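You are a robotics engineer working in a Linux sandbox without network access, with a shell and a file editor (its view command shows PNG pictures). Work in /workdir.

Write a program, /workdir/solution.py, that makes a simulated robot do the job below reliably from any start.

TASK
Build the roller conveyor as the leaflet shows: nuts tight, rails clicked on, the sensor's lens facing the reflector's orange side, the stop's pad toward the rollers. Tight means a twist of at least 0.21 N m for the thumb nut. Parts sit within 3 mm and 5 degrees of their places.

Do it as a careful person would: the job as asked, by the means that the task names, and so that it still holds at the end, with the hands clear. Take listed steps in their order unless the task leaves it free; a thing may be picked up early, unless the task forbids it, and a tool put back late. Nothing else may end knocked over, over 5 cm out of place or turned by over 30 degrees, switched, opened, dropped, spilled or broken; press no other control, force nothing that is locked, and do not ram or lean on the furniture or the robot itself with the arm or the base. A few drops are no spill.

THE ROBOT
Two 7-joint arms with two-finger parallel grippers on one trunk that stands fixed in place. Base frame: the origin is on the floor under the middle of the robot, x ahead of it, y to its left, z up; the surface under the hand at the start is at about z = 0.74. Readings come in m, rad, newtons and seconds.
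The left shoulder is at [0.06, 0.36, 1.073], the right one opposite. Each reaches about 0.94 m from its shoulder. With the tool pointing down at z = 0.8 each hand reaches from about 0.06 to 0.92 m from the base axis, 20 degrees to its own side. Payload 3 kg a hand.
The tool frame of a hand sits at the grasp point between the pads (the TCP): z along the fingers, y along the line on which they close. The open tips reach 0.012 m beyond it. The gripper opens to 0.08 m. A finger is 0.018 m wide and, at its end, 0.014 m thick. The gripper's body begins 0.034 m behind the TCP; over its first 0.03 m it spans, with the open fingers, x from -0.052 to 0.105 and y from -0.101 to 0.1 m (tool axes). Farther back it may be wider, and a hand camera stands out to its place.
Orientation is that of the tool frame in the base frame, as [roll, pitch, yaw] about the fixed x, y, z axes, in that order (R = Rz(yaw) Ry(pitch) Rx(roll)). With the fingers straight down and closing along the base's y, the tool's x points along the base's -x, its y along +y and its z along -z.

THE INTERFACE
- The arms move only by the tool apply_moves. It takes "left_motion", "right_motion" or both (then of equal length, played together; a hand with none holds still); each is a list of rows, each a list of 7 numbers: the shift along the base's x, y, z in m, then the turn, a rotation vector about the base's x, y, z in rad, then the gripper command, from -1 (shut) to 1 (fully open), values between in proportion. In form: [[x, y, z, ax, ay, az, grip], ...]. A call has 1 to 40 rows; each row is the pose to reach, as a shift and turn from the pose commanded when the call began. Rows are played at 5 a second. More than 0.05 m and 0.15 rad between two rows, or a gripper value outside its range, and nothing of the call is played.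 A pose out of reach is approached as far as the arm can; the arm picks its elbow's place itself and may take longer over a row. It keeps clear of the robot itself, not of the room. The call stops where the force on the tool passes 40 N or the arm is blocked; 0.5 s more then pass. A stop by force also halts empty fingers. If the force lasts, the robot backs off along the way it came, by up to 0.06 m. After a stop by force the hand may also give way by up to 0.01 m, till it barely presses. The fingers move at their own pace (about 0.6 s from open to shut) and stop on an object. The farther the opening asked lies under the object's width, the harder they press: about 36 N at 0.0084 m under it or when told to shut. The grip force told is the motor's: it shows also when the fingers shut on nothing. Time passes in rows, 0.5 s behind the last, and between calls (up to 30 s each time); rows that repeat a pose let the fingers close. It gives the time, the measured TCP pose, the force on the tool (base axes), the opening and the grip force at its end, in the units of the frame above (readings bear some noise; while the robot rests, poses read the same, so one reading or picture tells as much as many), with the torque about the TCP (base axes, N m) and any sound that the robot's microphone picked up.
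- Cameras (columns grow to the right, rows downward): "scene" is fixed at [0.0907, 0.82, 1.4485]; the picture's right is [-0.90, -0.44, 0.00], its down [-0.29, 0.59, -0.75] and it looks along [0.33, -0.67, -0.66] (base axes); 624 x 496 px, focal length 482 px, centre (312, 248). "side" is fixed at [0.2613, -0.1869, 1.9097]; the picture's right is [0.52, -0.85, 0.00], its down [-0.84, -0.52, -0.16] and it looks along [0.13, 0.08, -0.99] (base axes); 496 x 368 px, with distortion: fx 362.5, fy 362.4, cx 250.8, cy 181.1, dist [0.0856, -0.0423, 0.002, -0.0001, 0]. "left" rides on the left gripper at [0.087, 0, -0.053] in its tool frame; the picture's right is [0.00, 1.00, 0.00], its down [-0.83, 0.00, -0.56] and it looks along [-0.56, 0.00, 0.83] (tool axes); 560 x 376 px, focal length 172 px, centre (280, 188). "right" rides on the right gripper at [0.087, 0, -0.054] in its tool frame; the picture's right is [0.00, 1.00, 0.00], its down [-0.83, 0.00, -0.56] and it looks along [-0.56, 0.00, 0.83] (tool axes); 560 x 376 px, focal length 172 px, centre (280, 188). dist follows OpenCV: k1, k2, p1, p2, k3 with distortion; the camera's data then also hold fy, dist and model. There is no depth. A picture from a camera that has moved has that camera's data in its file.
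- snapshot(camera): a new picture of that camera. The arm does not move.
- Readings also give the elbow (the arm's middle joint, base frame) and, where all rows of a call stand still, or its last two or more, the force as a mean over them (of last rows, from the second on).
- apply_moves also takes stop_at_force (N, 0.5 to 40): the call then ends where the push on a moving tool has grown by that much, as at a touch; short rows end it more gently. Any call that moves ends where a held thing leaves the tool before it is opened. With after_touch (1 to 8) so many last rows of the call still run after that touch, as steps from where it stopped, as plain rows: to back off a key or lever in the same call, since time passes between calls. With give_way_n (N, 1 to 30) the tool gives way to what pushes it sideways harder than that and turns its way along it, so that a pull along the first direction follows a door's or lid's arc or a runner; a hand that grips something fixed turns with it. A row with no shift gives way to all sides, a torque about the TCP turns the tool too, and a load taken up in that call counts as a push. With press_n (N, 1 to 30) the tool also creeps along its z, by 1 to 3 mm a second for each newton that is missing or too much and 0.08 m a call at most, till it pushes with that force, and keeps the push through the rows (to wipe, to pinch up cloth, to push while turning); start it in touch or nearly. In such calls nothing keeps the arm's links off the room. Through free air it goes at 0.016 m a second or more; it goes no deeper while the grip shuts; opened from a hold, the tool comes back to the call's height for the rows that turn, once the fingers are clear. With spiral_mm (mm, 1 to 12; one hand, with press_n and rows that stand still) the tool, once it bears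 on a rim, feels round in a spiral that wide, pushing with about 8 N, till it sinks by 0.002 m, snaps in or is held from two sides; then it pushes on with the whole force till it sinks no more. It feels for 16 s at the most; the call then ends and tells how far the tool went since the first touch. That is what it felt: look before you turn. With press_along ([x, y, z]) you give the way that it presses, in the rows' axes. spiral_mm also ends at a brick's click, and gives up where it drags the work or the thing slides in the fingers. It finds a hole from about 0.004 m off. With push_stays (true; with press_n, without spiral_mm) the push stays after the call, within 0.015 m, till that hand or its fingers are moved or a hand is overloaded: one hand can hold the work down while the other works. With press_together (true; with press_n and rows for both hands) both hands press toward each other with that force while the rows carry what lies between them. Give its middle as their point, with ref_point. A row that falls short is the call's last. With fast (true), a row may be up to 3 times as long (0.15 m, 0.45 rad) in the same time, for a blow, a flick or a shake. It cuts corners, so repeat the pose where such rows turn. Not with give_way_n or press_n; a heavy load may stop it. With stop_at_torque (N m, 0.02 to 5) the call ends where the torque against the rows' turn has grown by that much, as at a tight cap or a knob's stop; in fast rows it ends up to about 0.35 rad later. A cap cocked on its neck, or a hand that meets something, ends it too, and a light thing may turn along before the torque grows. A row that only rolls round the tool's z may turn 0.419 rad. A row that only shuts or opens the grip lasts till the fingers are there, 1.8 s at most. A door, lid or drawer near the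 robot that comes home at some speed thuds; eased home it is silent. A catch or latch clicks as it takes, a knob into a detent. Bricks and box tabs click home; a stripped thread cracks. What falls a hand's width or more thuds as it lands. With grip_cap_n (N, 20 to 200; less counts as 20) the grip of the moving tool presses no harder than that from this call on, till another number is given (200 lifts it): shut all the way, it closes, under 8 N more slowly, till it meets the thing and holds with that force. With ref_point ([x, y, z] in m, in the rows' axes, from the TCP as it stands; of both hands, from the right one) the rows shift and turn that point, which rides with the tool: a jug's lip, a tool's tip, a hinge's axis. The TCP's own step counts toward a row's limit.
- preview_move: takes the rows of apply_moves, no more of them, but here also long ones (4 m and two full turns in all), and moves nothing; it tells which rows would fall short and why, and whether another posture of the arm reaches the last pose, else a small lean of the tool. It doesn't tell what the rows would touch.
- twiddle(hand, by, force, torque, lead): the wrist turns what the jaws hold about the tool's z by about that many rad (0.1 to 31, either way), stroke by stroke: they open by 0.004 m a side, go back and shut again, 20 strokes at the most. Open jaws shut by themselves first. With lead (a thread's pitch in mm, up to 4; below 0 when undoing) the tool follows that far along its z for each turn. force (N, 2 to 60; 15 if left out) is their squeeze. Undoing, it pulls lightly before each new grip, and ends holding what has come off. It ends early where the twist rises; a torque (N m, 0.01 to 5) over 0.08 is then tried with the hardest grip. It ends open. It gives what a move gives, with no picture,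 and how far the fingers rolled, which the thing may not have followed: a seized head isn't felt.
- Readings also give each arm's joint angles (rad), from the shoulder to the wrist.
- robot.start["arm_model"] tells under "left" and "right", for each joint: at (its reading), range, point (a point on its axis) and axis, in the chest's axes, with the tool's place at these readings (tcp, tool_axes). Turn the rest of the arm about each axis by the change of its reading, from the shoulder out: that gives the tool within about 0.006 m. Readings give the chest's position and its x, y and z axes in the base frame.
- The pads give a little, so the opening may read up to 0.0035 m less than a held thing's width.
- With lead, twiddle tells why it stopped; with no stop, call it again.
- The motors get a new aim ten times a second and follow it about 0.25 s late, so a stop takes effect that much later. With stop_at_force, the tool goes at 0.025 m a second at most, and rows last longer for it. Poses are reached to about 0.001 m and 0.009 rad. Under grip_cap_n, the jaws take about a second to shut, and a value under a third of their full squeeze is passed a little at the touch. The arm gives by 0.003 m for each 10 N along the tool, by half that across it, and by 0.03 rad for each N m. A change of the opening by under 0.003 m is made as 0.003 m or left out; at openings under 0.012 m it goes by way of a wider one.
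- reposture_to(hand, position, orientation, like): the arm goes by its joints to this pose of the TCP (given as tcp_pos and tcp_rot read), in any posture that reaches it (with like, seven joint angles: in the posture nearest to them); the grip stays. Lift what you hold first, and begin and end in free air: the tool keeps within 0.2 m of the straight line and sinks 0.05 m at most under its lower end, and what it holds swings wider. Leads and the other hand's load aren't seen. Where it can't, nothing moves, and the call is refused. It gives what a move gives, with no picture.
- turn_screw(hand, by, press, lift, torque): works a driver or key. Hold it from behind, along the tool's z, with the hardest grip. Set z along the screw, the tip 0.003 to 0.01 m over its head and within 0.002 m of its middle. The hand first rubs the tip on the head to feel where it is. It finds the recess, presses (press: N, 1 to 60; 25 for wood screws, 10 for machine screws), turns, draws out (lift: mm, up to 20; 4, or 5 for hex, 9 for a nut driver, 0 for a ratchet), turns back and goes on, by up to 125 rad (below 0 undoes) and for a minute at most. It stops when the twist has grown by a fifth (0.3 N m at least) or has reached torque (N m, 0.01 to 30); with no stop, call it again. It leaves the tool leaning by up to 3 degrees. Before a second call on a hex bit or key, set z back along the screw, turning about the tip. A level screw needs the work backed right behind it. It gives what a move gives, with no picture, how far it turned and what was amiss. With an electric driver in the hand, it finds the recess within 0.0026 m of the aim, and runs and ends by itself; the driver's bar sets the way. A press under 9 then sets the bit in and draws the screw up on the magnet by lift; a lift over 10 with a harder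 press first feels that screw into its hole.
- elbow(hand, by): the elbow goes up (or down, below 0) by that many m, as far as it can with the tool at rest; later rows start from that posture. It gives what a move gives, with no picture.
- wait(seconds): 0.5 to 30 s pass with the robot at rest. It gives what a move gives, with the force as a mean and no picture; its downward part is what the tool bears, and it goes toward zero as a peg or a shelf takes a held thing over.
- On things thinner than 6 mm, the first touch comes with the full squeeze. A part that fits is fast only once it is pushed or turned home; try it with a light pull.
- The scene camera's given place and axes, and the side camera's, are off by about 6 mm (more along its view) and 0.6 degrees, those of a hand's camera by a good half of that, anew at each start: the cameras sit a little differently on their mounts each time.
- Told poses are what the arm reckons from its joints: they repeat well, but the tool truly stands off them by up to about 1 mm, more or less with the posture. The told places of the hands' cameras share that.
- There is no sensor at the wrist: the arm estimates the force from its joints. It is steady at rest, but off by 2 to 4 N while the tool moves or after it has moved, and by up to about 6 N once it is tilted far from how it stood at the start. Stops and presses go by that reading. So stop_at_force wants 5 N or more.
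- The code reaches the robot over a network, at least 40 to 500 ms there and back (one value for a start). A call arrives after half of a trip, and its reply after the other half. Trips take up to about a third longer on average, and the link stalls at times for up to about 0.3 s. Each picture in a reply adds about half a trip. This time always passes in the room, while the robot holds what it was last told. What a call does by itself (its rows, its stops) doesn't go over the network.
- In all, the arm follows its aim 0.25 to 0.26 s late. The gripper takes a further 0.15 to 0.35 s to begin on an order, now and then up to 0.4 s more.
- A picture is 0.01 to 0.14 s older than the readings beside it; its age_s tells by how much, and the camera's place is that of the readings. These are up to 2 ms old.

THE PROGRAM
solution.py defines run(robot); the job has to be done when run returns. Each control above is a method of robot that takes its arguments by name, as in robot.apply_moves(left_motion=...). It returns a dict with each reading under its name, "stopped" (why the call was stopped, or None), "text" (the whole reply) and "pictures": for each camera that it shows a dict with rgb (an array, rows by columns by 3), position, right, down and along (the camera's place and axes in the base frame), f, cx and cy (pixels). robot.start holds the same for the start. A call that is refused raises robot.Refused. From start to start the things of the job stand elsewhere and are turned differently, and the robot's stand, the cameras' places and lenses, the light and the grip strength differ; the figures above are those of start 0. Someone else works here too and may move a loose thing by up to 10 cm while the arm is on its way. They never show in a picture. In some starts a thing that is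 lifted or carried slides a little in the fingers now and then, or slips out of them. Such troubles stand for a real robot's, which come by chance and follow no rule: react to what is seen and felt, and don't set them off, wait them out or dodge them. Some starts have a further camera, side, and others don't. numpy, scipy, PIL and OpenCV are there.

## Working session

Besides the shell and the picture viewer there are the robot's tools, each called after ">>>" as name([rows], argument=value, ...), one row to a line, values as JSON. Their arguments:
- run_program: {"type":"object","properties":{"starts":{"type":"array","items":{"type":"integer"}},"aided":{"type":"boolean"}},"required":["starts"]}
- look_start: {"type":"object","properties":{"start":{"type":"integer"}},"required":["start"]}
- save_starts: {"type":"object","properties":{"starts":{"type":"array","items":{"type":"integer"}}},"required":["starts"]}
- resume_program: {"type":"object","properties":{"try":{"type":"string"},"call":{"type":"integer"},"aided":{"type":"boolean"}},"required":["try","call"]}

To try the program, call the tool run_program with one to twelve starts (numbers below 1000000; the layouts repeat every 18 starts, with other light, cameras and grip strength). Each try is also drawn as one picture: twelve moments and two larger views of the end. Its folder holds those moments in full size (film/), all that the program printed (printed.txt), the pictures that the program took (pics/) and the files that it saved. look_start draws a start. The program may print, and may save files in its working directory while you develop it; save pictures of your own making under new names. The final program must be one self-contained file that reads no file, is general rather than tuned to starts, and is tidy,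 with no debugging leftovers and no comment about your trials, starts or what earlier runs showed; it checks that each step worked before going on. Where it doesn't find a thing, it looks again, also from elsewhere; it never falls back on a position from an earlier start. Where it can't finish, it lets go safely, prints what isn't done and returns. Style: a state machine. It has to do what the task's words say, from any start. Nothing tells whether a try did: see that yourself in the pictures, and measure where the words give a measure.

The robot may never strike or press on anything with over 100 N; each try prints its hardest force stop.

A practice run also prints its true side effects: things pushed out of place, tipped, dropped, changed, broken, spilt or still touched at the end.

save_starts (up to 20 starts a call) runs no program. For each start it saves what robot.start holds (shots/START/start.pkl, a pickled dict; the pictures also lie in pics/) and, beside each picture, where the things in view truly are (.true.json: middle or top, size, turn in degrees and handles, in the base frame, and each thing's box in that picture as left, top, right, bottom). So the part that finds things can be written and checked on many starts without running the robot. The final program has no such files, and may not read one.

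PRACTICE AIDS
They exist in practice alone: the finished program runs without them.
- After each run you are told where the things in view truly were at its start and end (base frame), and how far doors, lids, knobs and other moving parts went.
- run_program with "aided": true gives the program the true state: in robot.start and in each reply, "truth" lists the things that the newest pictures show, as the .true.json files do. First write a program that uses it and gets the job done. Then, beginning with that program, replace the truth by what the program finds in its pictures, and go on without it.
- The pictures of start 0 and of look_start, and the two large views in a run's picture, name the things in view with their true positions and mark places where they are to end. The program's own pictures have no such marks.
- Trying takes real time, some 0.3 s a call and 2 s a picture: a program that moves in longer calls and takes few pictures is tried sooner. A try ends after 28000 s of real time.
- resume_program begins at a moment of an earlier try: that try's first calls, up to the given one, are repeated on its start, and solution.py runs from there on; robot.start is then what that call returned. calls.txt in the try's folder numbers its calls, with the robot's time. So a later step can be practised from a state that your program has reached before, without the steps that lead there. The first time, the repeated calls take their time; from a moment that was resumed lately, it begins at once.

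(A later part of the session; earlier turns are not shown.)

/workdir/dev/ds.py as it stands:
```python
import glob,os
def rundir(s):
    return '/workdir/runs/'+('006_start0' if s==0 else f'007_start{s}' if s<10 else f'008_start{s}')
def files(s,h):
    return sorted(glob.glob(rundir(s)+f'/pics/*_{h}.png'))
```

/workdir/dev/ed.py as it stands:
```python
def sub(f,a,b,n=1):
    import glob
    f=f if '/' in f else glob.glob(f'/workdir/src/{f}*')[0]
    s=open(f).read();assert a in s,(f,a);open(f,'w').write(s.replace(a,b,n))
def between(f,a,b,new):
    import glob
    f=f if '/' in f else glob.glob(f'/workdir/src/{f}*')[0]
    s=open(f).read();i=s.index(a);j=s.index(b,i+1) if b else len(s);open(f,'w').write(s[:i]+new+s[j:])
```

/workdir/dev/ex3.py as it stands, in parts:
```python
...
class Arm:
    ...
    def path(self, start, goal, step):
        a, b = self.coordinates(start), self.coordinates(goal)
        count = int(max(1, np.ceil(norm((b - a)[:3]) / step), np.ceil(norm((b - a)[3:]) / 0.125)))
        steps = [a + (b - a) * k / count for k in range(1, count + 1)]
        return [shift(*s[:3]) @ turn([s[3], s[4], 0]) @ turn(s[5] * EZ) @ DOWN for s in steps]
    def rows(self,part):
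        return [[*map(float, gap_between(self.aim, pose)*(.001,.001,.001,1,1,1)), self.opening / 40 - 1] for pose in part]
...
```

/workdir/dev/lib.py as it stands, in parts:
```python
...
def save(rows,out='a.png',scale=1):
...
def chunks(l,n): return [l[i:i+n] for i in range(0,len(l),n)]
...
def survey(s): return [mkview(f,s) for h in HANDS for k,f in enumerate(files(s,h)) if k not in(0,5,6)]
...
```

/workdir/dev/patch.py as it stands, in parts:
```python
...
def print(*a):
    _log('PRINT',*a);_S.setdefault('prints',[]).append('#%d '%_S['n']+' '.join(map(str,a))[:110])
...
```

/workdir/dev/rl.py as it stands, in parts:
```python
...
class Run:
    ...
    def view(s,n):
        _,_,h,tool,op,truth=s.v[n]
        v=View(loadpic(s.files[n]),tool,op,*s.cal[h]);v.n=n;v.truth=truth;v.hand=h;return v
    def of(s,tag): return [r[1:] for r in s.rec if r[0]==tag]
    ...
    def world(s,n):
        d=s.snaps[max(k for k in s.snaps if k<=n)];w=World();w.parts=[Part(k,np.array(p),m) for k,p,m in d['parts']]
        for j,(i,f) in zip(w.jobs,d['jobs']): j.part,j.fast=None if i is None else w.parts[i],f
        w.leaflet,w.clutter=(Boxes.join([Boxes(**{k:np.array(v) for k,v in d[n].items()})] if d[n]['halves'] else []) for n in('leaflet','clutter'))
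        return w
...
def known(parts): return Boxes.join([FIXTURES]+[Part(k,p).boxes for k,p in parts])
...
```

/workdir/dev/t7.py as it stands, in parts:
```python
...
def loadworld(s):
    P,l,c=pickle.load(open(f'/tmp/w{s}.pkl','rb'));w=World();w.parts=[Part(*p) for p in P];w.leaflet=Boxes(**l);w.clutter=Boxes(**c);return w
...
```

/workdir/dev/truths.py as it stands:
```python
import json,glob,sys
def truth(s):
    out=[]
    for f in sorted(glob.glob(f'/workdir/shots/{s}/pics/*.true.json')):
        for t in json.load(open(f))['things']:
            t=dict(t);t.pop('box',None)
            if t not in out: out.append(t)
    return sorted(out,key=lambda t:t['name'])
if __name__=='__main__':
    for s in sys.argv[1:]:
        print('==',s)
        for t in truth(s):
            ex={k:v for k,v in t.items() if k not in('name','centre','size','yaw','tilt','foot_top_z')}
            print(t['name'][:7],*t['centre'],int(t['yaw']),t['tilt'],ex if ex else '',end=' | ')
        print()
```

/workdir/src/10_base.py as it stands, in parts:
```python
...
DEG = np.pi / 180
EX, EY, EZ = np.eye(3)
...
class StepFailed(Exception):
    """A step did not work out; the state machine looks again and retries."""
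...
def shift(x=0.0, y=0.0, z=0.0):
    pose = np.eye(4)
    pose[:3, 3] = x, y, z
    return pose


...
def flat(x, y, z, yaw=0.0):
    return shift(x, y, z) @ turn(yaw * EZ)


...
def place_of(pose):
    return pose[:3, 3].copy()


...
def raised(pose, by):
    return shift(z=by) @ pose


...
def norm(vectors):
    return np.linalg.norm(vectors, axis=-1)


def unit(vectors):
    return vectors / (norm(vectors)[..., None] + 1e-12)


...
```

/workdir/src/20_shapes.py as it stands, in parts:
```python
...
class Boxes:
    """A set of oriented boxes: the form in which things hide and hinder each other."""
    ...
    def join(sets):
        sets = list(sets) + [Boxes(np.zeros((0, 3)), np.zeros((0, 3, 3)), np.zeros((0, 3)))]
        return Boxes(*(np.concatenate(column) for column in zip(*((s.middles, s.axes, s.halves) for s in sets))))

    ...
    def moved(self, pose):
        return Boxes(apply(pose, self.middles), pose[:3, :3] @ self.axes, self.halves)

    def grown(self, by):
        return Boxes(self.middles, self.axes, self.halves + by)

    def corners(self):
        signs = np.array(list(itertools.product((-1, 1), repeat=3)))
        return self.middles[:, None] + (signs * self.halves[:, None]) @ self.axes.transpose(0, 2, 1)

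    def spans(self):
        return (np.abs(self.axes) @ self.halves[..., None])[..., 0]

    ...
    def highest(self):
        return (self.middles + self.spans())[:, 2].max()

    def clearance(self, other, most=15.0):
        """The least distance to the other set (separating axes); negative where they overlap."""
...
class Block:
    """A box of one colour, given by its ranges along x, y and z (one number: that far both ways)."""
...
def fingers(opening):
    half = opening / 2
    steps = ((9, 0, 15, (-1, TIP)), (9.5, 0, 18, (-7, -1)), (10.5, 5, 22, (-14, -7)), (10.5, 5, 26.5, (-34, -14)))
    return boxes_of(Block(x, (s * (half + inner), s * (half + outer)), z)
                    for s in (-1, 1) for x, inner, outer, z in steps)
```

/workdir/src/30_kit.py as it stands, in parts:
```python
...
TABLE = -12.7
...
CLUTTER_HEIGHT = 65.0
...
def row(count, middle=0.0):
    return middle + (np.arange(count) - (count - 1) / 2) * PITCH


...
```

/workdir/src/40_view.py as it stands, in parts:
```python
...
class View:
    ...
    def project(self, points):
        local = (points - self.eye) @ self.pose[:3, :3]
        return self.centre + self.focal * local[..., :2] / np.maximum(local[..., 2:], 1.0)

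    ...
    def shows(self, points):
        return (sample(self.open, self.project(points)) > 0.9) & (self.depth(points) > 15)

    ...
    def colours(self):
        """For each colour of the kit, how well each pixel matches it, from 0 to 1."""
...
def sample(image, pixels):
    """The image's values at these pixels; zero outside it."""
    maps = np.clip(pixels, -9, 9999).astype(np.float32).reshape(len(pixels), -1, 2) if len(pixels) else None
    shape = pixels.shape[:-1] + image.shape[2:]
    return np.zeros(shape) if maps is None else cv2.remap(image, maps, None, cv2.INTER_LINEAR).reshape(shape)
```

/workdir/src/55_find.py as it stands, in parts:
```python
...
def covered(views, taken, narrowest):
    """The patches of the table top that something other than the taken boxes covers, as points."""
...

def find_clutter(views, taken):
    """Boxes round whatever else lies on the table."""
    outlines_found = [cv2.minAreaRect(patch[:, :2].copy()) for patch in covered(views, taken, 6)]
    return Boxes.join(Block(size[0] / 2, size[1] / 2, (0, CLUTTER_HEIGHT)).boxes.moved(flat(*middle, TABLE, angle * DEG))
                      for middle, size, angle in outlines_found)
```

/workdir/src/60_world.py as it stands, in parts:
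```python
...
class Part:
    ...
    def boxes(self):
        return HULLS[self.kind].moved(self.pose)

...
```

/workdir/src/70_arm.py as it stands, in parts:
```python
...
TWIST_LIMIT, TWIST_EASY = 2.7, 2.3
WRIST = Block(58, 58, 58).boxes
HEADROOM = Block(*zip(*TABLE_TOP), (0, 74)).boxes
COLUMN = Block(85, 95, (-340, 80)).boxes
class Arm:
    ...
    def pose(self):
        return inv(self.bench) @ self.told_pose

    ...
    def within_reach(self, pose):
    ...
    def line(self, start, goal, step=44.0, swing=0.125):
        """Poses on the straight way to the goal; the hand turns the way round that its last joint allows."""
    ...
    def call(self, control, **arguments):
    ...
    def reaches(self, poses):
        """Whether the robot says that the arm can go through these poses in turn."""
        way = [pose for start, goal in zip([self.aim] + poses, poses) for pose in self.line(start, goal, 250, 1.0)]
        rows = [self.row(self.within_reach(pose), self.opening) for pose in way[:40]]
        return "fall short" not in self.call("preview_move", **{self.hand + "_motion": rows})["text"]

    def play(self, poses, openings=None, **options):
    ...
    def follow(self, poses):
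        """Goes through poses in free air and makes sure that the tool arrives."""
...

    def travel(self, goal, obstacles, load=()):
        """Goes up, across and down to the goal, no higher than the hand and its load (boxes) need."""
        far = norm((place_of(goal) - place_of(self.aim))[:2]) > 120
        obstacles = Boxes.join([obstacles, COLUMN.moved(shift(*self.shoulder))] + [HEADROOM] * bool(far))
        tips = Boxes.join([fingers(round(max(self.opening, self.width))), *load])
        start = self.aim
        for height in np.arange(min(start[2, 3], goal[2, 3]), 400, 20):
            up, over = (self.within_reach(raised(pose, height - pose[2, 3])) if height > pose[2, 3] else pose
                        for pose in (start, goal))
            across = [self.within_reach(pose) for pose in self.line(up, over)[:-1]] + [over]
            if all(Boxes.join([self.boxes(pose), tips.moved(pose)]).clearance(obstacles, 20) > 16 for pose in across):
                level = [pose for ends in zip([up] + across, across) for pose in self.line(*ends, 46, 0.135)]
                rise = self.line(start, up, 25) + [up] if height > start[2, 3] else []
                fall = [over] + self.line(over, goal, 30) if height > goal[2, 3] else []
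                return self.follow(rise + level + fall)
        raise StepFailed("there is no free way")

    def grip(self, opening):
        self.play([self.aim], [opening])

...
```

```bash
cd /workdir/runs && for r in 015_start* 016_start*; do echo "## $r"; grep -E "^==|left the|has slipped|leaves|slipped|align" $r/log.txt | sed -E 's/ +/ /g; s/\[ /[/g' | awk '/^==/{sub(/.*\|/,"");h=substr($0,1,48);next} /align/{if(1){sub(/drift.*/,"");sub(/.*held d/,"");print h " ok" $0};next} /STOP/{sub(/STOP.*heard/,"");sub(/F \[[^]]*\]/,"");print h " SLIP" $0}' ; done; cat /workdir/dev/ed.py /workdir/dev/all.sh
```

```text
## 015_start12
 steel roller ASIDE right [-59.5 -87.4 17. ] y76 ok [-4.4 -0.1 1.6 -0. -5.3 0.4] 
 steel roller ASIDE right [-59.5 -87.4 17. ] y76 ok [0.1 -0.5 -1. -0. -2.8 0.2] 
 steel roller ASIDE left [34.9 -57.1 16.5] y22.9 ok [-4. -0.1 2.3 -0. -8.4 0.4] 
 steel roller ASIDE left [34.9 -57.1 16.5] y22.9 ok [2.2 0.5 -3.2 0. -0.8 -0.1] 
 steel roller ASIDE right [34.6 -150.8 16.6] y16 ok [-4.6 -0.2 2.1 -0. -5. 0.1] 
 steel roller ASIDE right [34.6 -150.8 16.6] y16 ok [0.5 0.2 2.3 0. 2.6 0. ] 
 reflector ASIDE left [-126.3 96.8 62.9] y-69.7  ok [1.2 0.3 -0.9 0.4 1.1 -0. ] 
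 frame fit left [1.7 320.5 31.1] y1.5 t0.6 13 -> ok [1.8 1.5 0.3 -0.7 0.3 -0.3] 
 frame fit left [-31.2 284.1 31.1] y1.5 t0.6 18  ok [0.6 0.3 1.2 0.5 -0. -0.3] 
 nut fit left [-185.8 117.7 8.3] y-45.0 t0.2 41  ok [-11.8 0.6 5.9 -0. -5.9 -0. ] 
 nut fit left [-185.8 117.7 8.3] y-45.0 t0.2 41  ok [-1.6 -0. 1.7 0. -0.7 0. ] 
## 015_start2
 steel roller ASIDE left [32.5 22.4 16.9] y-57.7 ok [-3.2 -0.1 1. 0. -3.2 -0.1] 
 steel roller ASIDE left [-59.7 -85.1 27.4] y-16 ok [-0.6 0.5 -0. 0. 0. -0.2] 
 frame fit left [-13.8 229.5 31. ] y-8.4 t1.1 18 ok [-1.4 -0.2 -0.3 -0.5 0.1 -0.5] 
 frame fit left [-7. 423.7 31.7] y-17.6 t0.4 18  ok [-1.2 -1.3 0.1 0.5 0.3 -0.6] 
## 015_start5
 frame ASIDE left [-4.9 244.3 31. ] y-1.4 t0.5 1 ok [0. 0. -0.2 -0.7 -0. -0.1] 
 rubber roller ASIDE left [37.9 -17.5 18.9] y-10 ok [-2.2 -0.6 1.6 0. -1.4 -0.2] 
 steel roller ASIDE left [-36.8 40.7 16.7] y-52. ok [-2.8 0.2 -1. -0. -6.7 0.2] 
 frame fit left [61.2 472. 30.9] y0.3 t0.6 18 -> ok [-0.5 0.6 0.3 -0.7 0.1 -0.1] 
 frame ASIDE left [38.5 328.5 30.9] y-4.4 t0.7 1 ok [0.3 1.6 0.4 -0.7 -0. -0.1] 
 frame fit left [45.9 408.2 31.1] y-0.4 t10.1 18 ok [-1. 0.7 -1.1 0.3 -0.2 -0.2] 
## 015_start9
 steel roller ASIDE left [-57.2 -7. 16.8] y-0.5  SLIP #66  None  [-57. -7.7 75.8] y-0.7 t0.0
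 steel roller ASIDE left [-1.9 -8.7 16.7] y-2.4  ok [-0.4 0.2 0.1 0. -2.3 -0. ] 
 frame fit left [26. 350.6 30.9] y8.4 t0.4 18 -> SLIP #97  None  [26.3 350.6 108.2] y8.0 t0.5
 frame fit left [25.6 346. 30.6] y7.0 t0.7 18 -> ok [0. 0.2 0.5 -0.8 0. 0.3] 
 frame fit left [-31. 244.1 31. ] y-179.6 t0.6 1 ok [1.1 -0.7 0.7 0.6 0.1 0.3] 
 frame fit left [-31. 244.1 31. ] y-179.6 t0.6 1 ok [-2.1 -0.6 -0.4 -0. -2. 0. ] 
 frame fit left [-29.4 244. 31. ] y-179.7 t10.0  ok [0.3 -0.3 0.1 0.3 -0. 0.1] 
 frame fit left [-29.4 244. 31. ] y-179.7 t10.0  ok [-1.7 -0.9 0.3 0.1 -0.9 0.1] 
 frame fit left [-28.8 244.4 30.8] y-179.9 t10.0 ok [0.7 -0.9 0.7 0.4 0.6 0.4] 
 frame fit left [-28.8 244.4 30.8] y-179.9 t10.0 ok [-1.9 -0.7 -0.7 0.1 -1.6 -0.1] 
## 016_start12
 steel roller ASIDE right [35.1 -57.1 17. ] y22. ok [-0.9 0. -2.9 -0. -4. -0. ] 
 steel roller ASIDE right [35.1 -57.1 17. ] y22. SLIP #72  thud  [32.3 -58.7 60.2] y22.6 t6.4
 steel roller ASIDE right [-56.2 -73.9 17.2] y76 ok [-1.3 0.3 0.4 -0. 0.1 -0.1] 
 steel roller ASIDE right [34.4 -150.8 16.9] y-1 SLIP #103  None  [52.2 -205.2 117. ] y8.0 t0.8
 steel roller ASIDE right [49.4 -52.9 17. ] y22. SLIP #121  None  [50.2 -57.6 116.9] y23.0 t0.0
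 steel roller ASIDE right [58.7 -133.5 17.4] y15 ok [-0.4 -0.2 0.7 0. -0.5 -0.2] 
 frame fit left [1.9 320.5 31.2] y1.5 t0.6 13 -> ok [1.8 1.6 0.8 -0.6 0.1 -0.3] 
 frame fit left [1.9 320.5 31.2] y1.5 t0.6 13 -> ok [-3.1 0.1 -0.2 -0.1 -2.3 -0.1] 
 frame fit left [2.7 320.8 30.9] y1.8 t10.0 18 - ok [1.2 1.8 0.4 -0.6 0.2 -0.3] 
 frame fit left [2.7 320.8 30.9] y1.8 t10.0 18 - ok [-3. -0.5 -0.2 0.1 -2. -0.1] 
## 016_start2
 steel roller ASIDE left [32.4 22.6 16.9] y-57.5 ok [-1.5 -0.8 0.3 0. -1.8 -0.4] 
 steel roller ASIDE left [-59.6 -85.1 27.5] y-16 ok [-0.8 0.2 -0. 0.2 -0.2 -0.3] 
 frame fit left [2.6 276.4 31.3] y-9.6 t0.6 18 - ok [-1. -0.1 0.1 -0.4 0. -0.4] 
## 016_start5
 rubber roller ASIDE left [41.9 -4. 16.3] y-106. ok [-1.3 0.2 0.3 -0. -0.9 0.4] 
 steel roller ASIDE left [-36.7 40.7 17.1] y-51. SLIP #71  thud  [85.2 468.3 117.2] y-1.9 t0.1
 frame fit left [-26.4 355.3 31.2] y-7.3 t0.4 18 ok [-0.5 0.1 0.2 -0.5 0.2 0.1] 
 frame fit left [-5.9 244.4 30.9] y178.7 t10.0 1 ok [-0.6 -0.2 -0.5 0.4 0.2 0.1] 
 nut fit left [-216.5 163.6 8.4] y-60.0 t0.5 41  ok [0.8 -0.6 0.1 0.1 0.5 -0. ] 
 nut fit left [-137.4 -151.5 7.7] y0.0 t8.0 41 - ok [0.9 -0.8 -0.6 0.1 0.2 0. ] 
 sensor ASIDE left [-128. 142.9 62.7] y47.7 t0.4 ok [-0.3 -0.7 -1. -0. 0.8 -0.1] 
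 reflector ASIDE left [-132.6 49.5 62.8] y-40.6  ok [-0. 0.6 -0.5 -0.1 0.4 0. ] 
 rubber roller fit left [-210.2 275.9 4.1] y-90. ok [-0.3 -0.6 1.2 0. -1.3 0.1] 
 rubber roller fit right [-213. -431.4 4.7] y-87 ok [0.4 0.3 0.7 -0. 1.4 0. ] 
 steel roller fit left [80.4 564.9 5. ] y-11.6 t ok [0.5 -0.4 0.7 0. -1.7 -0. ] 
 steel roller fit right [35.5 -575.2 4.4] y8.0 t ok [-0.7 0.6 0.8 -0. -0.2 0.1] 
 steel roller fit right [-179.8 -290.3 14.6] y89 ok [0.7 0.3 0.6 -0. -0.7 -0. ] 
 steel roller fit right [-98.6 -287. 16.8] y90.8 ok [0.6 0. 1. -0. -0. 0.1] 
 steel roller fit right [170.3 -232.3 8.2] y-64. ok [0.6 0.4 0.4 -0. -0.1 0. ] 
 steel roller fit right [26. -298.7 13. ] y17.9  ok [-0.3 -0.3 1.7 0. -0.5 0.2] 
 rail fit right [15.4 -408.1 3.7] y13.8 t0.1 26  ok [-0.1 0.2 0.9 -0. -0.9 0. ] 
 rail fit right [-136.8 -204.6 4.1] y-1.7 t0.8 2 ok [-1.4 0.4 0.1 0. -0.5 -0. ] 
 reflector fit left [-195.2 94.6 66.4] y-0.2 t0. SLIP #410  None  [-191.5 94.9 146. ] y-0.9 t0.2
## 016_start9
 steel roller ASIDE left [-30.2 -7.4 16.9] y-0.6 ok [-2.7 -0.1 -3.7 0. -8. -0.1] 
 steel roller ASIDE left [-30.2 -7.4 16.9] y-0.6 ok [-0.2 -0.2 0.1 0. 0.3 0. ] 
 frame fit left [28.3 350.6 31.1] y8.2 t0.5 18 - SLIP #73  None  [28.6 350.1 105. ] y8.2 t0.7
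 frame fit left [29.7 346.3 30.5] y8.3 t0.8 18 - ok [0.7 0.3 -0.1 -0.7 0.3 -0.1] 
 frame fit left [-28.7 244.2 30.4] y-179.8 t1.0  ok [1.1 -0.9 0.6 0.4 -0.2 0.1] 
 nut fit left [-214.2 -133. 7.9] y-180.0 t0.5 41 ok [0.5 -0.8 -0.2 0.1 -0.4 0. ] 
 nut fit left [-131.9 84.1 7.3] y-0.1 t7.3 41 -> ok [0.7 -0.9 0.3 -0.1 0.8 -0. ] 
 sensor ASIDE left [-130.6 -70.6 62.1] y-66.9 t0 ok [-0.1 1. -0.9 -0.3 1.1 0. ] 
 rubber roller fit left [-125.7 -166.1 15.4] y1. ok [-0.2 0.1 1.3 0.3 -0.1 -0.3] 
def sub(f,a,b,n=1):
    import glob
    f=f if '/' in f else glob.glob(f'/workdir/src/{f}*')[0]
    s=open(f).read();assert a in s,(f,a);open(f,'w').write(s.replace(a,b,n))
def between(f,a,b,new):
    import glob
    f=f if '/' in f else glob.glob(f'/workdir/src/{f}*')[0]
    s=open(f).read();i=s.index(a);j=s.index(b,i+1) if b else len(s);open(f,'w').write(s[:i]+new+s[j:])
f=$1; shift
python3 $f 0 1 2 3 4 5 6 7 8 >/tmp/o1 2>&1 & python3 $f 9 10 11 12 13 14 15 16 17 >/tmp/o2 2>&1; wait; cat /tmp/o1 /tmp/o2
```

```bash
cd /workdir/dev && cat t11.py && python3 t11.py 015 016 2>&1 | sed -E 's/ +/ /g; s/\[ /[/g' | cut -c1-150 | grep -v frame
```

```text
from rl import *
for r in runs(*sys.argv[1:]):
    last=None
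    for k,n,h,h2,goal,target,job,parts in r.of('align'):
        if last is not None and n-last<3: continue
        last=n;v=r.view(n);c=np.array(CENTRE.get(k,(0,0,0)),float);t=r.truth(n,k,apply(v.tool@h,c))
        if not t: continue
        tc=apply(inv(v.tool),t[0]);d=tc-apply(h,c)
        if norm(d)>40: continue
        h3=examine_held(k,h,v)
        print(r.name,n,k[:6],'true',d.round(1),'est',(apply(h3,c)-apply(h,c)).round(1),'pitch %.1f'%gd(h,h3)[4],'sup %.2f %.2f'%tuple(edge_support(SOLIDS[k],v.tool@x,[v],NONE) for x in (h,h3)))
015_12 62 steel true [1.6 3.8 -0.1] est [-0.6 -0.1 0.2] pitch 0.8 sup 0.59 0.64
015_12 80 steel true [2.2 1.5 1.8] est [0.8 0.5 0.8] pitch -0.3 sup 0.46 0.57
015_12 99 steel true [1.3 3.3 0. ] est [-0.5 -0.4 -0.1] pitch 0.3 sup 0.52 0.57
015_12 117 reflec true [2.2 -1. -1.8] est [1.3 0.5 -1.7] pitch 0.7 sup 0.26 0.41
015_12 162 nut true [0.2 1.9 -0.2] est [0. 1.4 -0.3] pitch 0.6 sup 0.39 0.64
015_2 57 steel true [-2.1 -1.7 -0.3] est [-2. -0.2 0.9] pitch -1.2 sup 0.37 0.56
015_2 72 steel true [-1.2 2.6 -0.7] est [-0.3 0.5 -0.2] pitch -0.1 sup 0.26 0.31
015_5 191 rubber true [0.6 -0.7 -0.9] est [-1.2 -0.6 0.8] pitch -1.0 sup 0.49 0.67
015_5 206 steel true [0.5 0.4 -0.7] est [-0.8 0.4 0.4] pitch -1.2 sup 0.57 0.64
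015_9 83 steel true [0.4 -0.6 -1.2] est [-0.3 0.2 -1.1] pitch -1.0 sup 0.44 0.64
016_12 56 steel true [-1.5 1.3 1. ] est [-1.7 -0.1 0. ] pitch 0.3 sup 0.50 0.60
016_12 89 steel true [-0.9 -1.1 0. ] est [-1.3 0.4 0.4] pitch 0.1 sup 0.55 0.66
016_12 138 steel true [0.5 -1.1 0.8] est [-0.4 -0.2 0.7] pitch -0.4 sup 0.57 0.60
016_2 57 steel true [-1.1 -2.3 0.1] est [-1.7 -0.7 0.1] pitch -2.2 sup 0.32 0.58
016_2 72 steel true [-0.9 1.6 0. ] est [-0.8 0.2 -0. ] pitch -0.2 sup 0.26 0.30
016_5 57 rubber true [-0. 0.7 0.2] est [-1.3 0.2 0.3] pitch -0.9 sup 0.48 0.60
016_5 118 nut true [-0.5 -0.8 0.3] est [0.8 -0.6 0.1] pitch 0.5 sup 0.52 0.74
016_5 154 nut true [0.9 -0.2 -0.5] est [0.9 -0.8 -0.6] pitch 0.2 sup 0.56 0.67
016_5 193 sensor true [0.9 -0.9 -2.1] est [-0.5 -0.8 -0.6] pitch 0.2 sup 0.20 0.28
016_5 208 reflec true [2. -0.4 -2. ] est [1. 0.5 -1.9] pitch 0.4 sup 0.35 0.57
016_5 240 rubber true [1.2 -0.1 -0.6] est [-0.3 -0.6 1.2] pitch -1.3 sup 0.44 0.61
016_5 258 rubber true [0.8 1. 3. ] est [0.4 0.3 0.7] pitch 1.4 sup 0.37 0.56
016_5 274 steel true [0.8 -0.5 0.7] est [0.5 -0.7 0.9] pitch -0.4 sup 0.45 0.58
016_5 290 steel true [1.2 0.7 0.6] est [0.9 0.7 0.1] pitch 0.3 sup 0.45 0.50
016_5 307 steel true [1. 0.4 0.2] est [0.2 0.2 1. ] pitch -0.9 sup 0.47 0.51
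016_5 323 steel true [1.7 0.1 -0.1] est [0.9 -0. 0.9] pitch 0.1 sup 0.48 0.57
016_5 338 steel true [0.8 0.8 0.6] est [0.1 0.6 0.9] pitch -0.3 sup 0.47 0.57
016_5 357 steel true [1. -0.1 -0.4] est [-0.6 -0. 1.2] pitch -1.5 sup 0.53 0.56
016_5 372 rail true [-0.5 0.6 -0.6] est [-0.1 0.2 0.9] pitch -0.9 sup 0.59 0.72
016_9 57 steel true [-1.1 1. -1. ] est [-1.6 0.1 -0.3] pitch 0.3 sup 0.38 0.64
016_9 134 nut true [0.8 -1.9 -1. ] est [0.5 -0.8 -0.2] pitch -0.4 sup 0.51 0.62
016_9 165 nut true [0.5 -0.9 0.4] est [0.7 -0.9 0.3] pitch 0.8 sup 0.43 0.71
016_9 180 sensor true [2.7 1.8 -3.3] est [-0.2 0.8 -0.8] pitch 0.6 sup 0.18 0.25
016_9 219 rubber true [1.7 -0.3 -0.5] est [-0.2 0.1 1.3] pitch -0.1 sup 0.53 0.65
```

```bash
cd /workdir/dev && cat > /tmp/e1.py <<'EOF'
import sys; sys.path.insert(0,'/workdir/dev')
from ed import *
sub('70','''        rows = [self.row(self.within_reach(pose), self.opening) for pose in way[:40]]
        return "fall short" not in self.call("preview_move", **{self.hand + "_motion": rows})["text"]
''','''        rows = np.array([self.row(self.within_reach(pose), self.opening) for pose in way[:40]])
        for before, after in zip(rows[:, 3:6], rows[1:, 3:6]):
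            after -= 2 * np.pi * unit(after) * (norm(after - before) > np.pi)
        return "fall short" not in self.call("preview_move", **{self.hand + "_motion": rows.tolist()})["text"]
''')
between('70','    def travel(self','    def grip(self','''    def at_height(self, pose, height):
        return self.within_reach(raised(pose, height - pose[2, 3]))

    def lift_needed(self, pose, tips, obstacles):
        """How far above this pose the hand keeps clear of the obstacles."""
        lift = 0.0
        while pose[2, 3] + lift < 420:
            over = self.at_height(pose, pose[2, 3] + lift)
            lack = TRAVEL_GAP - Boxes.join([self.boxes(over), tips.moved(over)]).clearance(obstacles, TRAVEL_GAP)
            if lack <= 0:
                return lift
            lift += max(lack, 5)
        raise StepFailed("there is no free way")

    def travel(self, goal, obstacles, load=()):
        """Goes up, across and down to the goal; with a load (boxes) gently, and no higher than need be."""
        far = not load and norm((place_of(goal) - place_of(self.aim))[:2]) > 120
        obstacles = Boxes.join([obstacles, COLUMN.moved(shift(*self.shoulder))] + [HEADROOM] * bool(far))
        tips = Boxes.join([fingers(round(max(self.opening, self.width))), *load])
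        step = 24.0 if load else 44.0
        way = [self.aim] + self.line(self.aim, goal, step)
        lifts = ndimage.maximum_filter1d([self.lift_needed(pose, tips, obstacles) for pose in way], 3)
        heights = lifts + [pose[2, 3] for pose in way]
        heights = np.minimum(np.maximum.accumulate(heights), np.maximum.accumulate(heights[::-1])[::-1])
        way = list(map(self.at_height, way, heights))
        across = [pose for ends in zip(way, way[1:]) for pose in self.line(*ends, step + 2, 0.135)]
        rise = self.line(self.aim, way[0], step / 2) + way[:1] if lifts[0] else []
        fall = way[-1:] + self.line(way[-1], goal, step / 1.5) if lifts[-1] else []
        self.follow(rise + across + fall)

''')
sub('70','WRIST = Block','TRAVEL_GAP = 15.0\nWRIST = Block')
between('55','def find_clutter',None,'''def find_clutter(views, taken):
    """Boxes round whatever else lies on the table, in tiers that leave out where the table shows through."""
    tiers = []
    for patch, z in itertools.product(covered(views, taken, 6), np.arange(0, CLUTTER_HEIGHT, 13)):
        points = patch + z * EZ
        through = sum((sample(view.colours["table"], view.project(points)) > 0.8) & view.shows(points) for view in views)
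        if len(solid := patch[(through < 2) | (z == 0), :2]) > 20:
            middle, size, angle = cv2.minAreaRect(solid)
            tiers.append(Block(size[0] / 2 + 3, size[1] / 2 + 3, (0, z + 13)).boxes.moved(flat(*middle, TABLE, angle * DEG)))
    return Boxes.join(tiers)
''')
EOF
python3 /tmp/e1.py; cat lib.py t5.py t7.py | head -120
```

```text
import os;os.environ["OPENBLAS_NUM_THREADS"]="1"
import glob,os,sys,json,pickle,time
from PIL import Image
for _f in sorted(glob.glob('/workdir/src/*.py')):
    exec(compile(open(_f).read(),_f,'exec'),globals())
from ds import *
from truths import truth
np.set_printoptions(precision=2,suppress=True,linewidth=200)
PLATES=[(500,-30),(600,-30),(600,20),(700,70),(650,-30),(650,70),(550,120),(500,120),(600,170),(600,120),(550,170),(700,-30),(600,70),(500,20),(650,-30),(650,120),(550,120),(500,70)]
def loadpic(path):
    p=json.load(open(path.replace('.png','.json')));p['rgb']=np.array(Image.open(path).convert('RGB'));return p
def nominal(s,h):
    d=pickle.load(open(f'/workdir/shots/{s}/start.pkl','rb'))
    T=shift(*np.multiply(d[h+'_tcp_pos'],1000));T[:3,:3]=Rotation.from_euler('xyz',d[h+'_tcp_rot']).as_matrix()
    return inv(T)@told_camera(d['pictures'][h])
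def mkview(f,s,bench=None,mount=None,opening=80):
    h='left' if 'left' in f else 'right';p=loadpic(f)
    if bench is None: bench,mount=pickle.load(open('/workdir/dev/cal.pkl','rb'))[s,h]
    v=View(p,told_camera(p)@inv(nominal(s,h)),opening,bench,mount);v.file=f;v.hand=h
    return v
def save(rows,out='a.png',scale=1):
    rows=[[np.uint8(np.clip(i if i.ndim==3 else np.dstack([i]*3),0,255)) for i in r] for r in rows]
    W=max(sum(i.shape[1]+4 for i in r) for r in rows);H=sum(max(i.shape[0] for i in r)+4 for r in rows)
    M=np.zeros((H,W,3),np.uint8);y=0
    for r in rows:
        x=0
        for i in r: M[y:y+i.shape[0],x:x+i.shape[1]]=i;x+=i.shape[1]+4
        y+=max(i.shape[0] for i in r)+4
    if scale!=1: M=cv2.resize(M,None,fx=scale,fy=scale,interpolation=cv2.INTER_AREA if scale<1 else cv2.INTER_CUBIC)
    Image.fromarray(M).save('/workdir/v/'+out)
def chunks(l,n): return [l[i:i+n] for i in range(0,len(l),n)]
def runview(run,n,s=0,opening=80):
    return mkview(glob.glob(f'/workdir/runs/{run}_start{s}/pics/{n:03d}_*.png')[0],s,opening=opening)
def overlay(v,items,zoom=3,crop=None,margin=15,size=None):
    pts=[Outline(so,po,v,NONE).pixels for so,po in items]
    if crop is None:
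        a=pts[0] if len(pts[0]) else np.array([[0,0],[560,376]]);crop=(*np.maximum(a.min(0)-margin,0).astype(int),*np.minimum(a.max(0)+margin,(560,376)).astype(int))
    l,t,r,b=crop
    if size: zoom=size/max(r-l,b-t)
    im=cv2.resize(v.rgb[t:b,l:r],None,fx=zoom,fy=zoom,interpolation=cv2.INTER_CUBIC)
    for k,a in enumerate(pts):
        for u in ((a-(l,t)+.5)*zoom-.5): cv2.circle(im,tuple(int(round(x)) for x in u),1,[(0,255,0),(255,0,255),(0,255,255),(255,255,0)][k%4],-1)
    return im
def plane(v,o,a,b,ar,br,res=.3,tick=10,gain=1):
    o,a,b=map(np.array,(o,a,b))
    A,B=np.meshgrid(np.arange(*ar,res),np.arange(*br,res))
    im=cv2.remap(v.rgb,v.project(o+A[...,None]*a+B[...,None]*b).astype(np.float32),None,cv2.INTER_CUBIC)
    im=np.uint8(255*(im/255.)**(1/gain))
    xs=range(int(np.ceil(ar[0]/tick))*tick,int(ar[1]),tick);ys=range(int(np.ceil(br[0]/tick))*tick,int(br[1]),tick)
    for x in xs:
        u=int((x-ar[0])/res);cv2.putText(im,str(x),(u-10,9),0,.28,(0,255,255))
        for y in ys: cv2.circle(im,(u,int((y-br[0])/res)),1,(0,255,0),-1)
    for y in ys: cv2.putText(im,str(y),(0,int((y-br[0])/res)+3),0,.28,(0,255,255))
    return im
NAMES={'side frame':'frame','thumb nut':'nut','guide rail':'rail','light sensor':'sensor','end stop':'stop'}
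def true_parts(s,things=None):
    out=[]
    for t in things or truth(s):
        k=NAMES.get(t['name'],t['name']);c=np.multiply(t['centre'],1000)-(*PLATES[s%18],752.7)
        if k in SOLIDS: out.append((k,c,t['yaw'],t['tilt']))
    return out
def allviews(s,skip=1): return [mkview(f,s) for h in HANDS for f in files(s,h)[skip:]]
NONE=Boxes.join([])
def survey(s): return [mkview(f,s) for h in HANDS for k,f in enumerate(files(s,h)) if k not in(0,5,6)]
AREA=TABLE_TOP
from lib import *
CENTRE={'frame':(0,-27.5,26),'sensor':(2.5,0,42),'reflector':(0,0,42),'stop':(3,0,35)}
def err(kind,q,T):
    c=apply(q,CENTRE.get(kind,(0,0,0)));return min([norm(c-k[1]) for k in T if k[0]==kind])
if __name__=='__main__':
  for s in map(int,sys.argv[1:]):
    V=survey(s);t=time.time();T=true_parts(s);w=World();w.leaflet=find_leaflet(V);out=[]
    for kind in STOCK:
        out.append('|'+kind[:3]);extra=[]
        for m,q in w.candidates(kind,V,AREA,(-1,9)):
            p=Part(kind,q)
            if p.body.clearance(w.known())<-3: continue
            e=err(kind,q,T)
            if w.missing(kind): w.parts.append(p);out.append('%d'%(m*100)+('' if e<1.5 or kind=='rail' and e>25 else '(%.1f)'%e))
            else: out.append('/%d'%(m*100)+('*' if e<5 else ''));break
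        if w.missing(kind): out.append('MISSING')
    w.clutter=find_clutter(V,w.known().grown(12))
    print(s,'%.0fs'%(time.time()-t),*out,'clutter',len(w.clutter.halves))
    pickle.dump(([(p.kind,p.pose) for p in w.parts],w.leaflet.__dict__,w.clutter.__dict__),open(f'/tmp/w{s}.pkl','wb'))
from lib import *
def loadworld(s):
    P,l,c=pickle.load(open(f'/tmp/w{s}.pkl','rb'));w=World();w.parts=[Part(*p) for p in P];w.leaflet=Boxes(**l);w.clutter=Boxes(**c);return w
if __name__=='__main__':
 E=[]
 for s in map(int,sys.argv[1:]):
    V=survey(s);w=loadworld(s);k='steel roller';w.parts=[p for p in w.parts if p.kind in('rail','frame','rubber roller','nut')];O=w.known()
    G=guesses(k,V,AREA,O,(-1,9))
    for kk,c,yaw,tilt in true_parts(s):
        if kk!=k: continue
        T=flat(*c,(yaw+90)*DEG);W=nearest_views(V,c,5)
        q=fit(SOLIDS[k],T,W,O,(1,1,1,.01,1,1),(1,),T[:3,:3]);m0=merit_of(k,q,W,O)
        i=np.argmin([norm(g[:3,3]-c) for g in G]);r=G[i];GR=Boxes.join([O,TABLE_SLAB])
        for dd in (1,.6): m,r=max((examine(k,p,V,O,dd) for p in settled(k,r,GR)),key=lambda a:a[0])
        E.append((m,norm(r[:3,3]-c)))
        d=lambda r:np.r_[apply(inv(T),r[:3,3]),np.arcsin(r[2,0])/DEG,wrap(yaw_of(r)-yaw_of(T),np.pi)/DEG].round(0).astype(int)
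        if norm(r[:3,3]-c)>2.5 or m<.25: print(s,c.round(),'true %.2f'%m0,'seed',i,d(G[i]),'-> %.2f'%m,d(r))
 print(np.percentile(E,(10,50,90),axis=0).T)
```

```bash
cd /workdir/dev && time sh all.sh t5.py | cut -c1-150 && cat > t13.py <<'EOF'
from t7 import *
ims=[]
for s in range(18):
    w=loadworld(s)
    if not len(w.clutter.halves): continue
    V=survey(s);base=w.clutter[w.clutter.halves[:,2]<7]
    for m in base.middles:
        v=sorted([v for v in V if v.shows(m[None])[0]],key=lambda v:abs(norm((v.eye-m)[:2])-170))[0]
        B=w.clutter[norm((w.clutter.middles-m)[:,:2])<60];P=v.project(B.corners())
        l,t=np.maximum(P.reshape(-1,2).min(0)-10,0).astype(int);r,b=np.minimum(P.reshape(-1,2).max(0)+10,(560,376)).astype(int);z=170/max(r-l,b-t)
        im=cv2.resize(v.rgb[t:b,l:r],None,fx=z,fy=z,interpolation=cv2.INTER_CUBIC)
        for p in P: cv2.polylines(im,[cv2.convexHull(np.int32((p[1::2]-(l,t))*z))],True,(0,255,0))
        cv2.putText(im,'%d h%d'%(s,B.highest()-TABLE),(2,12),0,.45,(0,255,255));ims.append(im)
print(len(ims));save(chunks(ims,7))
EOF
python3 t13.py
```

```text
0 41s |fra 65 65 /20 |rai 63 58 |rub 44 34 /8 |sen 47 |sto 59 |nut 54 47 /10 |ste 46 44 27 27 23 22(11.8) /18 |ref 53 clutter 10
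1 43s |fra 68 64 |rai 75 67 |rub 54 51 /10 |sen 45 |sto 53 |nut 60 54 /6 |ste 47 45 40 36 35 35 /17 |ref 57 clutter 10
2 47s |fra 63 61 |rai 71 70 |rub 49 49 /9 |sen 55 |sto 49 |nut 60 58 /6 |ste 46 44 42 37 30 29(1.7) /17 |ref 50 clutter 10
3 74s |fra 64 62 /38 |rai 66 64 |rub 60 48 /8 |sen 44 |sto 55 /7 |nut 68 52 /12 |ste 49 46 44 42 39 37 /19 |ref 51 /17 clutter 10
4 73s |fra 60 57 /22* |rai 64 61 |rub 51 48 /9 |sen 53 |sto 50 |nut 64 40 /5 |ste 43 41 38 33 29 28 /16 |ref 35 /19 clutter 10
5 66s |fra 67 66 /23 |rai 66 63 |rub 55 53 /15 |sen 46 |sto 57 |nut 62 36 /9 |ste 49 41 40 36 36(1.6) 32 /17 |ref 47 /15 clutter 10
6 52s |fra 67 63 |rai 72 64 |rub 53 47 /11 |sen 51 |sto 55 |nut 59 49 /6 |ste 52 49 41 40 37(1.6) 37 /21 |ref 47 /19 clutter 10
7 71s |fra 66 66 /35 |rai 71 67 |rub 53 42 /10 |sen 54 |sto 52 |nut 62 54 /6 |ste 48 44 40 39(1.7) 37 34 /18 |ref 36 /15 clutter 10
8 55s |fra 65 64 /25 |rai 66 53 |rub 49(1.5) 42 /7 |sen 46 |sto 55 |nut 68 64 /7 |ste 40 38 36 34 28(2.5) 28 /18 |ref 37 /15 clutter 10
9 54s |fra 62 61 /16 |rai 71 66 |rub 49 45 /6 |sen 44 |sto 53 |nut 57 54 /9 |ste 44 43 37 36 36 27(2.8) /17 |ref 32 /15 clutter 10
10 53s |fra 60 55 |rai 69 59 |rub 47 43 /20 |sen 39 |sto 58 |nut 62 57 /14 |ste 42 40 38 34 33 32 /16 |ref 35 /14 clutter 10
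11 82s |fra 55 55 /37 |rai 68 65 |rub 50 48 /7 |sen 47 |sto 54 |nut 62 48 /7 |ste 46 45 41 40 39 27(2.8) /17 |ref 54(1.7) clutter 10
12 80s |fra 65 63 |rai 66 65 |rub 60 49 /18 |sen 46 |sto 49 |nut 62 47 /14 |ste 44 43 41 38 37 36 /21 |ref 47 /14 clutter 10
13 53s |fra 63 60 /37 |rai 70 69 |rub 51 45 /9 |sen 51 |sto 55 |nut 66 57 /8 |ste 45 43 41 40 39 26 /18 |ref 54 clutter 10
14 61s |fra 55 55 /35 |rai 76 58 |rub 53 42 /12 |sen 54 |sto 58 |nut 54 52 /10 |ste 44 42 38 37 34 33(475.3) /33* |ref 49 /16 clutter 10
15 77s |fra 64 58 /20 |rai 71 65 |rub 52 21(2.6) /7 |sen 45 |sto 55 |nut 68 64 /9 |ste 45 44 40 35 30 28 /27 |ref 37 /16 clutter 10
16 45s |fra 64(1.6) 60(1.6) /40 |rai 75 71 |rub 50 50 /8 |sen 46 |sto 56 |nut 62 57 /9 |ste 40 40 33 33 29(1.6) 27(2.3) /20 |ref 45 clutter 10
17 50s |fra 64 62 |rai 70 64 |rub 47 47 /9 |sen 43 |sto 45 |nut 64 55 /6 |ste 43 42 39 38 32 31 /19 |ref 48 /15 clutter 10
36
real	9m17.285s
user	15m34.130s
sys	0m6.037s
```

View /workdir/v/a.png

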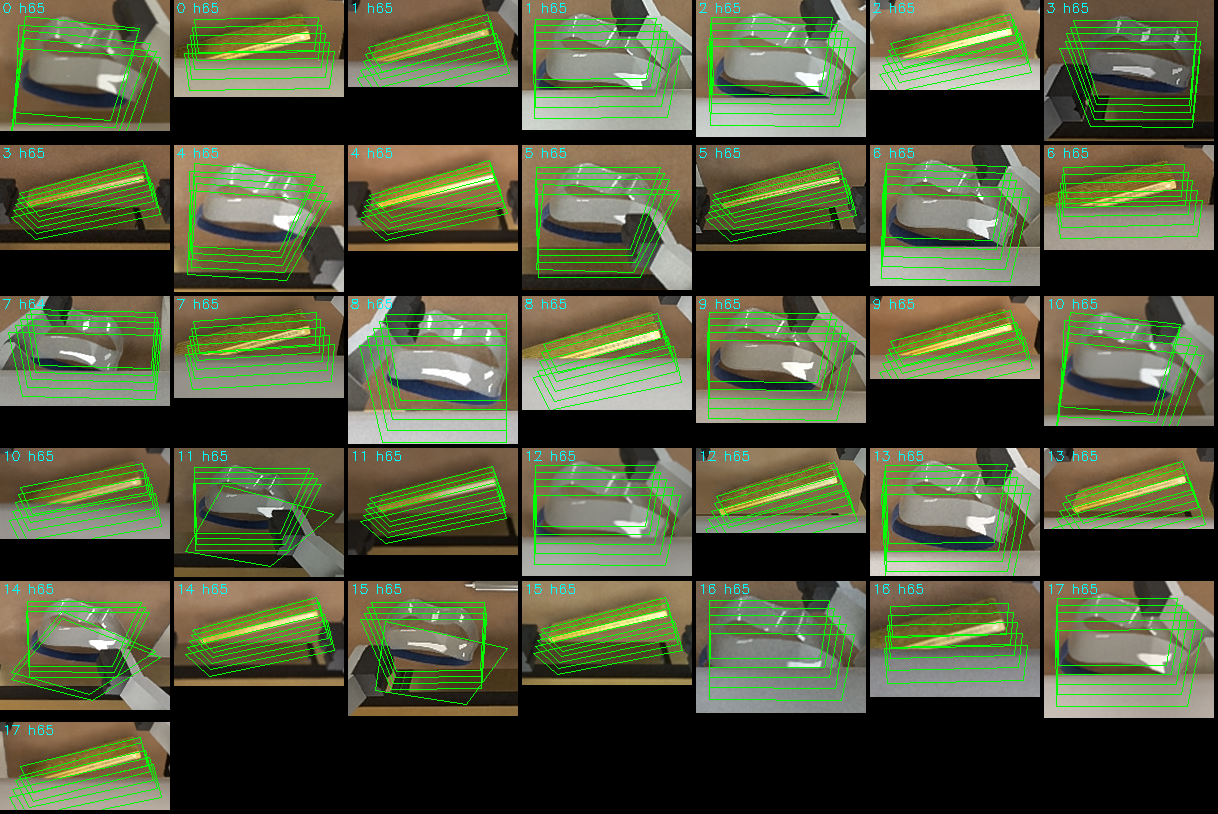

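```bash
cd /workdir/dev && python3 - <<'EOF'
from ed import *
sub('55','(through < 2) | (z == 0)','(through == 0) | (z == 0)')
EOF
cat > t14.py <<'EOF'
from rl import *
from t7 import loadworld
for s in (0,3,9,15):
    w=loadworld(s);C=find_clutter(survey(s),w.known().grown(12))
    print(s,[(*np.int32(m[:2]),*np.int32(2*h)) for m,h in zip(C.middles.tolist(),C.halves)].__repr__().replace('np.int32','').replace('(','').replace(')','').replace(',',''))
r=Run('016_9');w=r.world(9999);V=[r.view(n) for n in r.of('find')[0][0]]
w.clutter=C=find_clutter(V,r.world(60).known().grown(12));print(np.int32(np.c_[C.middles-C.spans(),C.middles+C.spans()]))
EOF
python3 t14.py; cat t9.py
```

```text
0 [337 -433 172 198 13 335 -437 168 196 26 337 -433 170 198 39 337 -433 170 198 52 334 -436 174 195 65 333 470 69 201 13 333 470 69 201 26 333 470 69 201 39 333 470 69 201 52 333 470 69 201 65]
3 [334 -430 174 195 13 334 -433 168 195 26 334 -431 171 195 39 334 -430 168 195 52 350 -426 173 179 65 373 446 90 259 13 373 446 90 258 26 374 445 90 256 39 373 446 90 259 52 387 451 80 256 65]
9 [312 -424 192 144 13 312 -427 186 144 26 312 -424 192 144 39 312 -424 192 144 52 312 -424 192 144 65 363 446 72 253 13 364 446 69 250 26 364 444 69 247 39 363 445 72 252 52 364 446 69 253 65]
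15 [334 -425 183 195 13 334 -433 168 195 26 334 -425 183 195 39 334 -425 183 195 52 351 -420 182 181 65 374 445 88 257 13 374 445 88 256 26 374 444 88 254 39 375 443 88 252 52 395 429 73 207 65]
[[ 240 -526  -12  393 -313    0]
 [ 240 -526  -12  393 -319   13]
 [ 240 -522  -12  392 -312   26]
 [ 240 -526  -12  393 -313   39]
 [ 252 -526  -12  393 -313   52]
 [ 290  313  -12  444  572    0]
 [ 291  313  -12  444  571   13]
 [ 292  313  -12  443  571   26]
 [ 292  313  -12  443  570   39]
 [ 290  313  -12  444  572   52]]
from t7 import *
class FakeRobot:
    class Refused(Exception): pass
    def preview_move(self,**k): return {'text':'every row is in reach'}
def mkarms(s):
    d=pickle.load(open(f'/workdir/shots/{s}/start.pkl','rb'));cal=pickle.load(open('/workdir/dev/cal.pkl','rb'))
    arms=[Arm(FakeRobot(),d,h) for h in HANDS]
    for a in arms: a.bench,a.mount=cal[s,a.hand];a.told_aim=a.bench@a.resting_pose
    return arms
def tooltxt(t):
    return '%s yaw%d lean%d'%(t[:3,3].round().astype(int),yaw_of(t@DOWN)/DEG,np.arccos(min(1,-t[2,2]))/DEG)
if __name__=='__main__':
  V='-v' in sys.argv
  for s in map(int,[a for a in sys.argv[1:] if a!='-v']):
    w=loadworld(s);arms=mkarms(s);P=Planner(w,arms);out=[];t0=time.time()
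    for it in range(45):
        job=next((j for j in w.jobs if not j.done),None)
        if not job: break
        if job.kind=='rail' and job.part: job.fast=True;continue
        t=time.time()
        try: st=P.next_step(job)
        except StepFailed as e:
            out.append('FAIL '+str(e));
            if job.part: job.fast=True
            else:
                p=next(p for p in w.loose if p.kind==job.kind);w.forget(p);w.add(Part(job.kind,job.seat))
            continue
        P.busy=st.arm
        if isinstance(st,Fastening):
            job.fast=True;out.append('%sS%.1f'%(st.arm.hand[0].upper(),st.cost))
            if V: print(job.name,'screw',st.arm.hand,tooltxt(st.tool),'%.1f'%st.cost)
        else:
            g=grasps_of(st.part.kind)[st.grasp]
            if V: print(job.name,'|',st.part.kind,'fit' if st.job else 'ASIDE',st.arm.hand,tooltxt(st.part.pose@st.spin@g.tool),st.opening,'->',tooltxt(st.goal@g.tool),st.release,'cost %.1f'%st.cost,'%.1fs'%(time.time()-t))
            out.append('%s%s%s%.1f'%(st.arm.hand[0].upper(),'' if st.job else '*ASIDE*',st.part.kind[:3],st.cost))
            w.forget(st.part);w.add(Part(st.part.kind,st.job.seat if st.job else st.goal))
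            st.arm.told_aim=st.arm.bench@raised(st.goal@g.tool,40)
    print(s,'%.0fs'%(time.time()-t0),*out)
```

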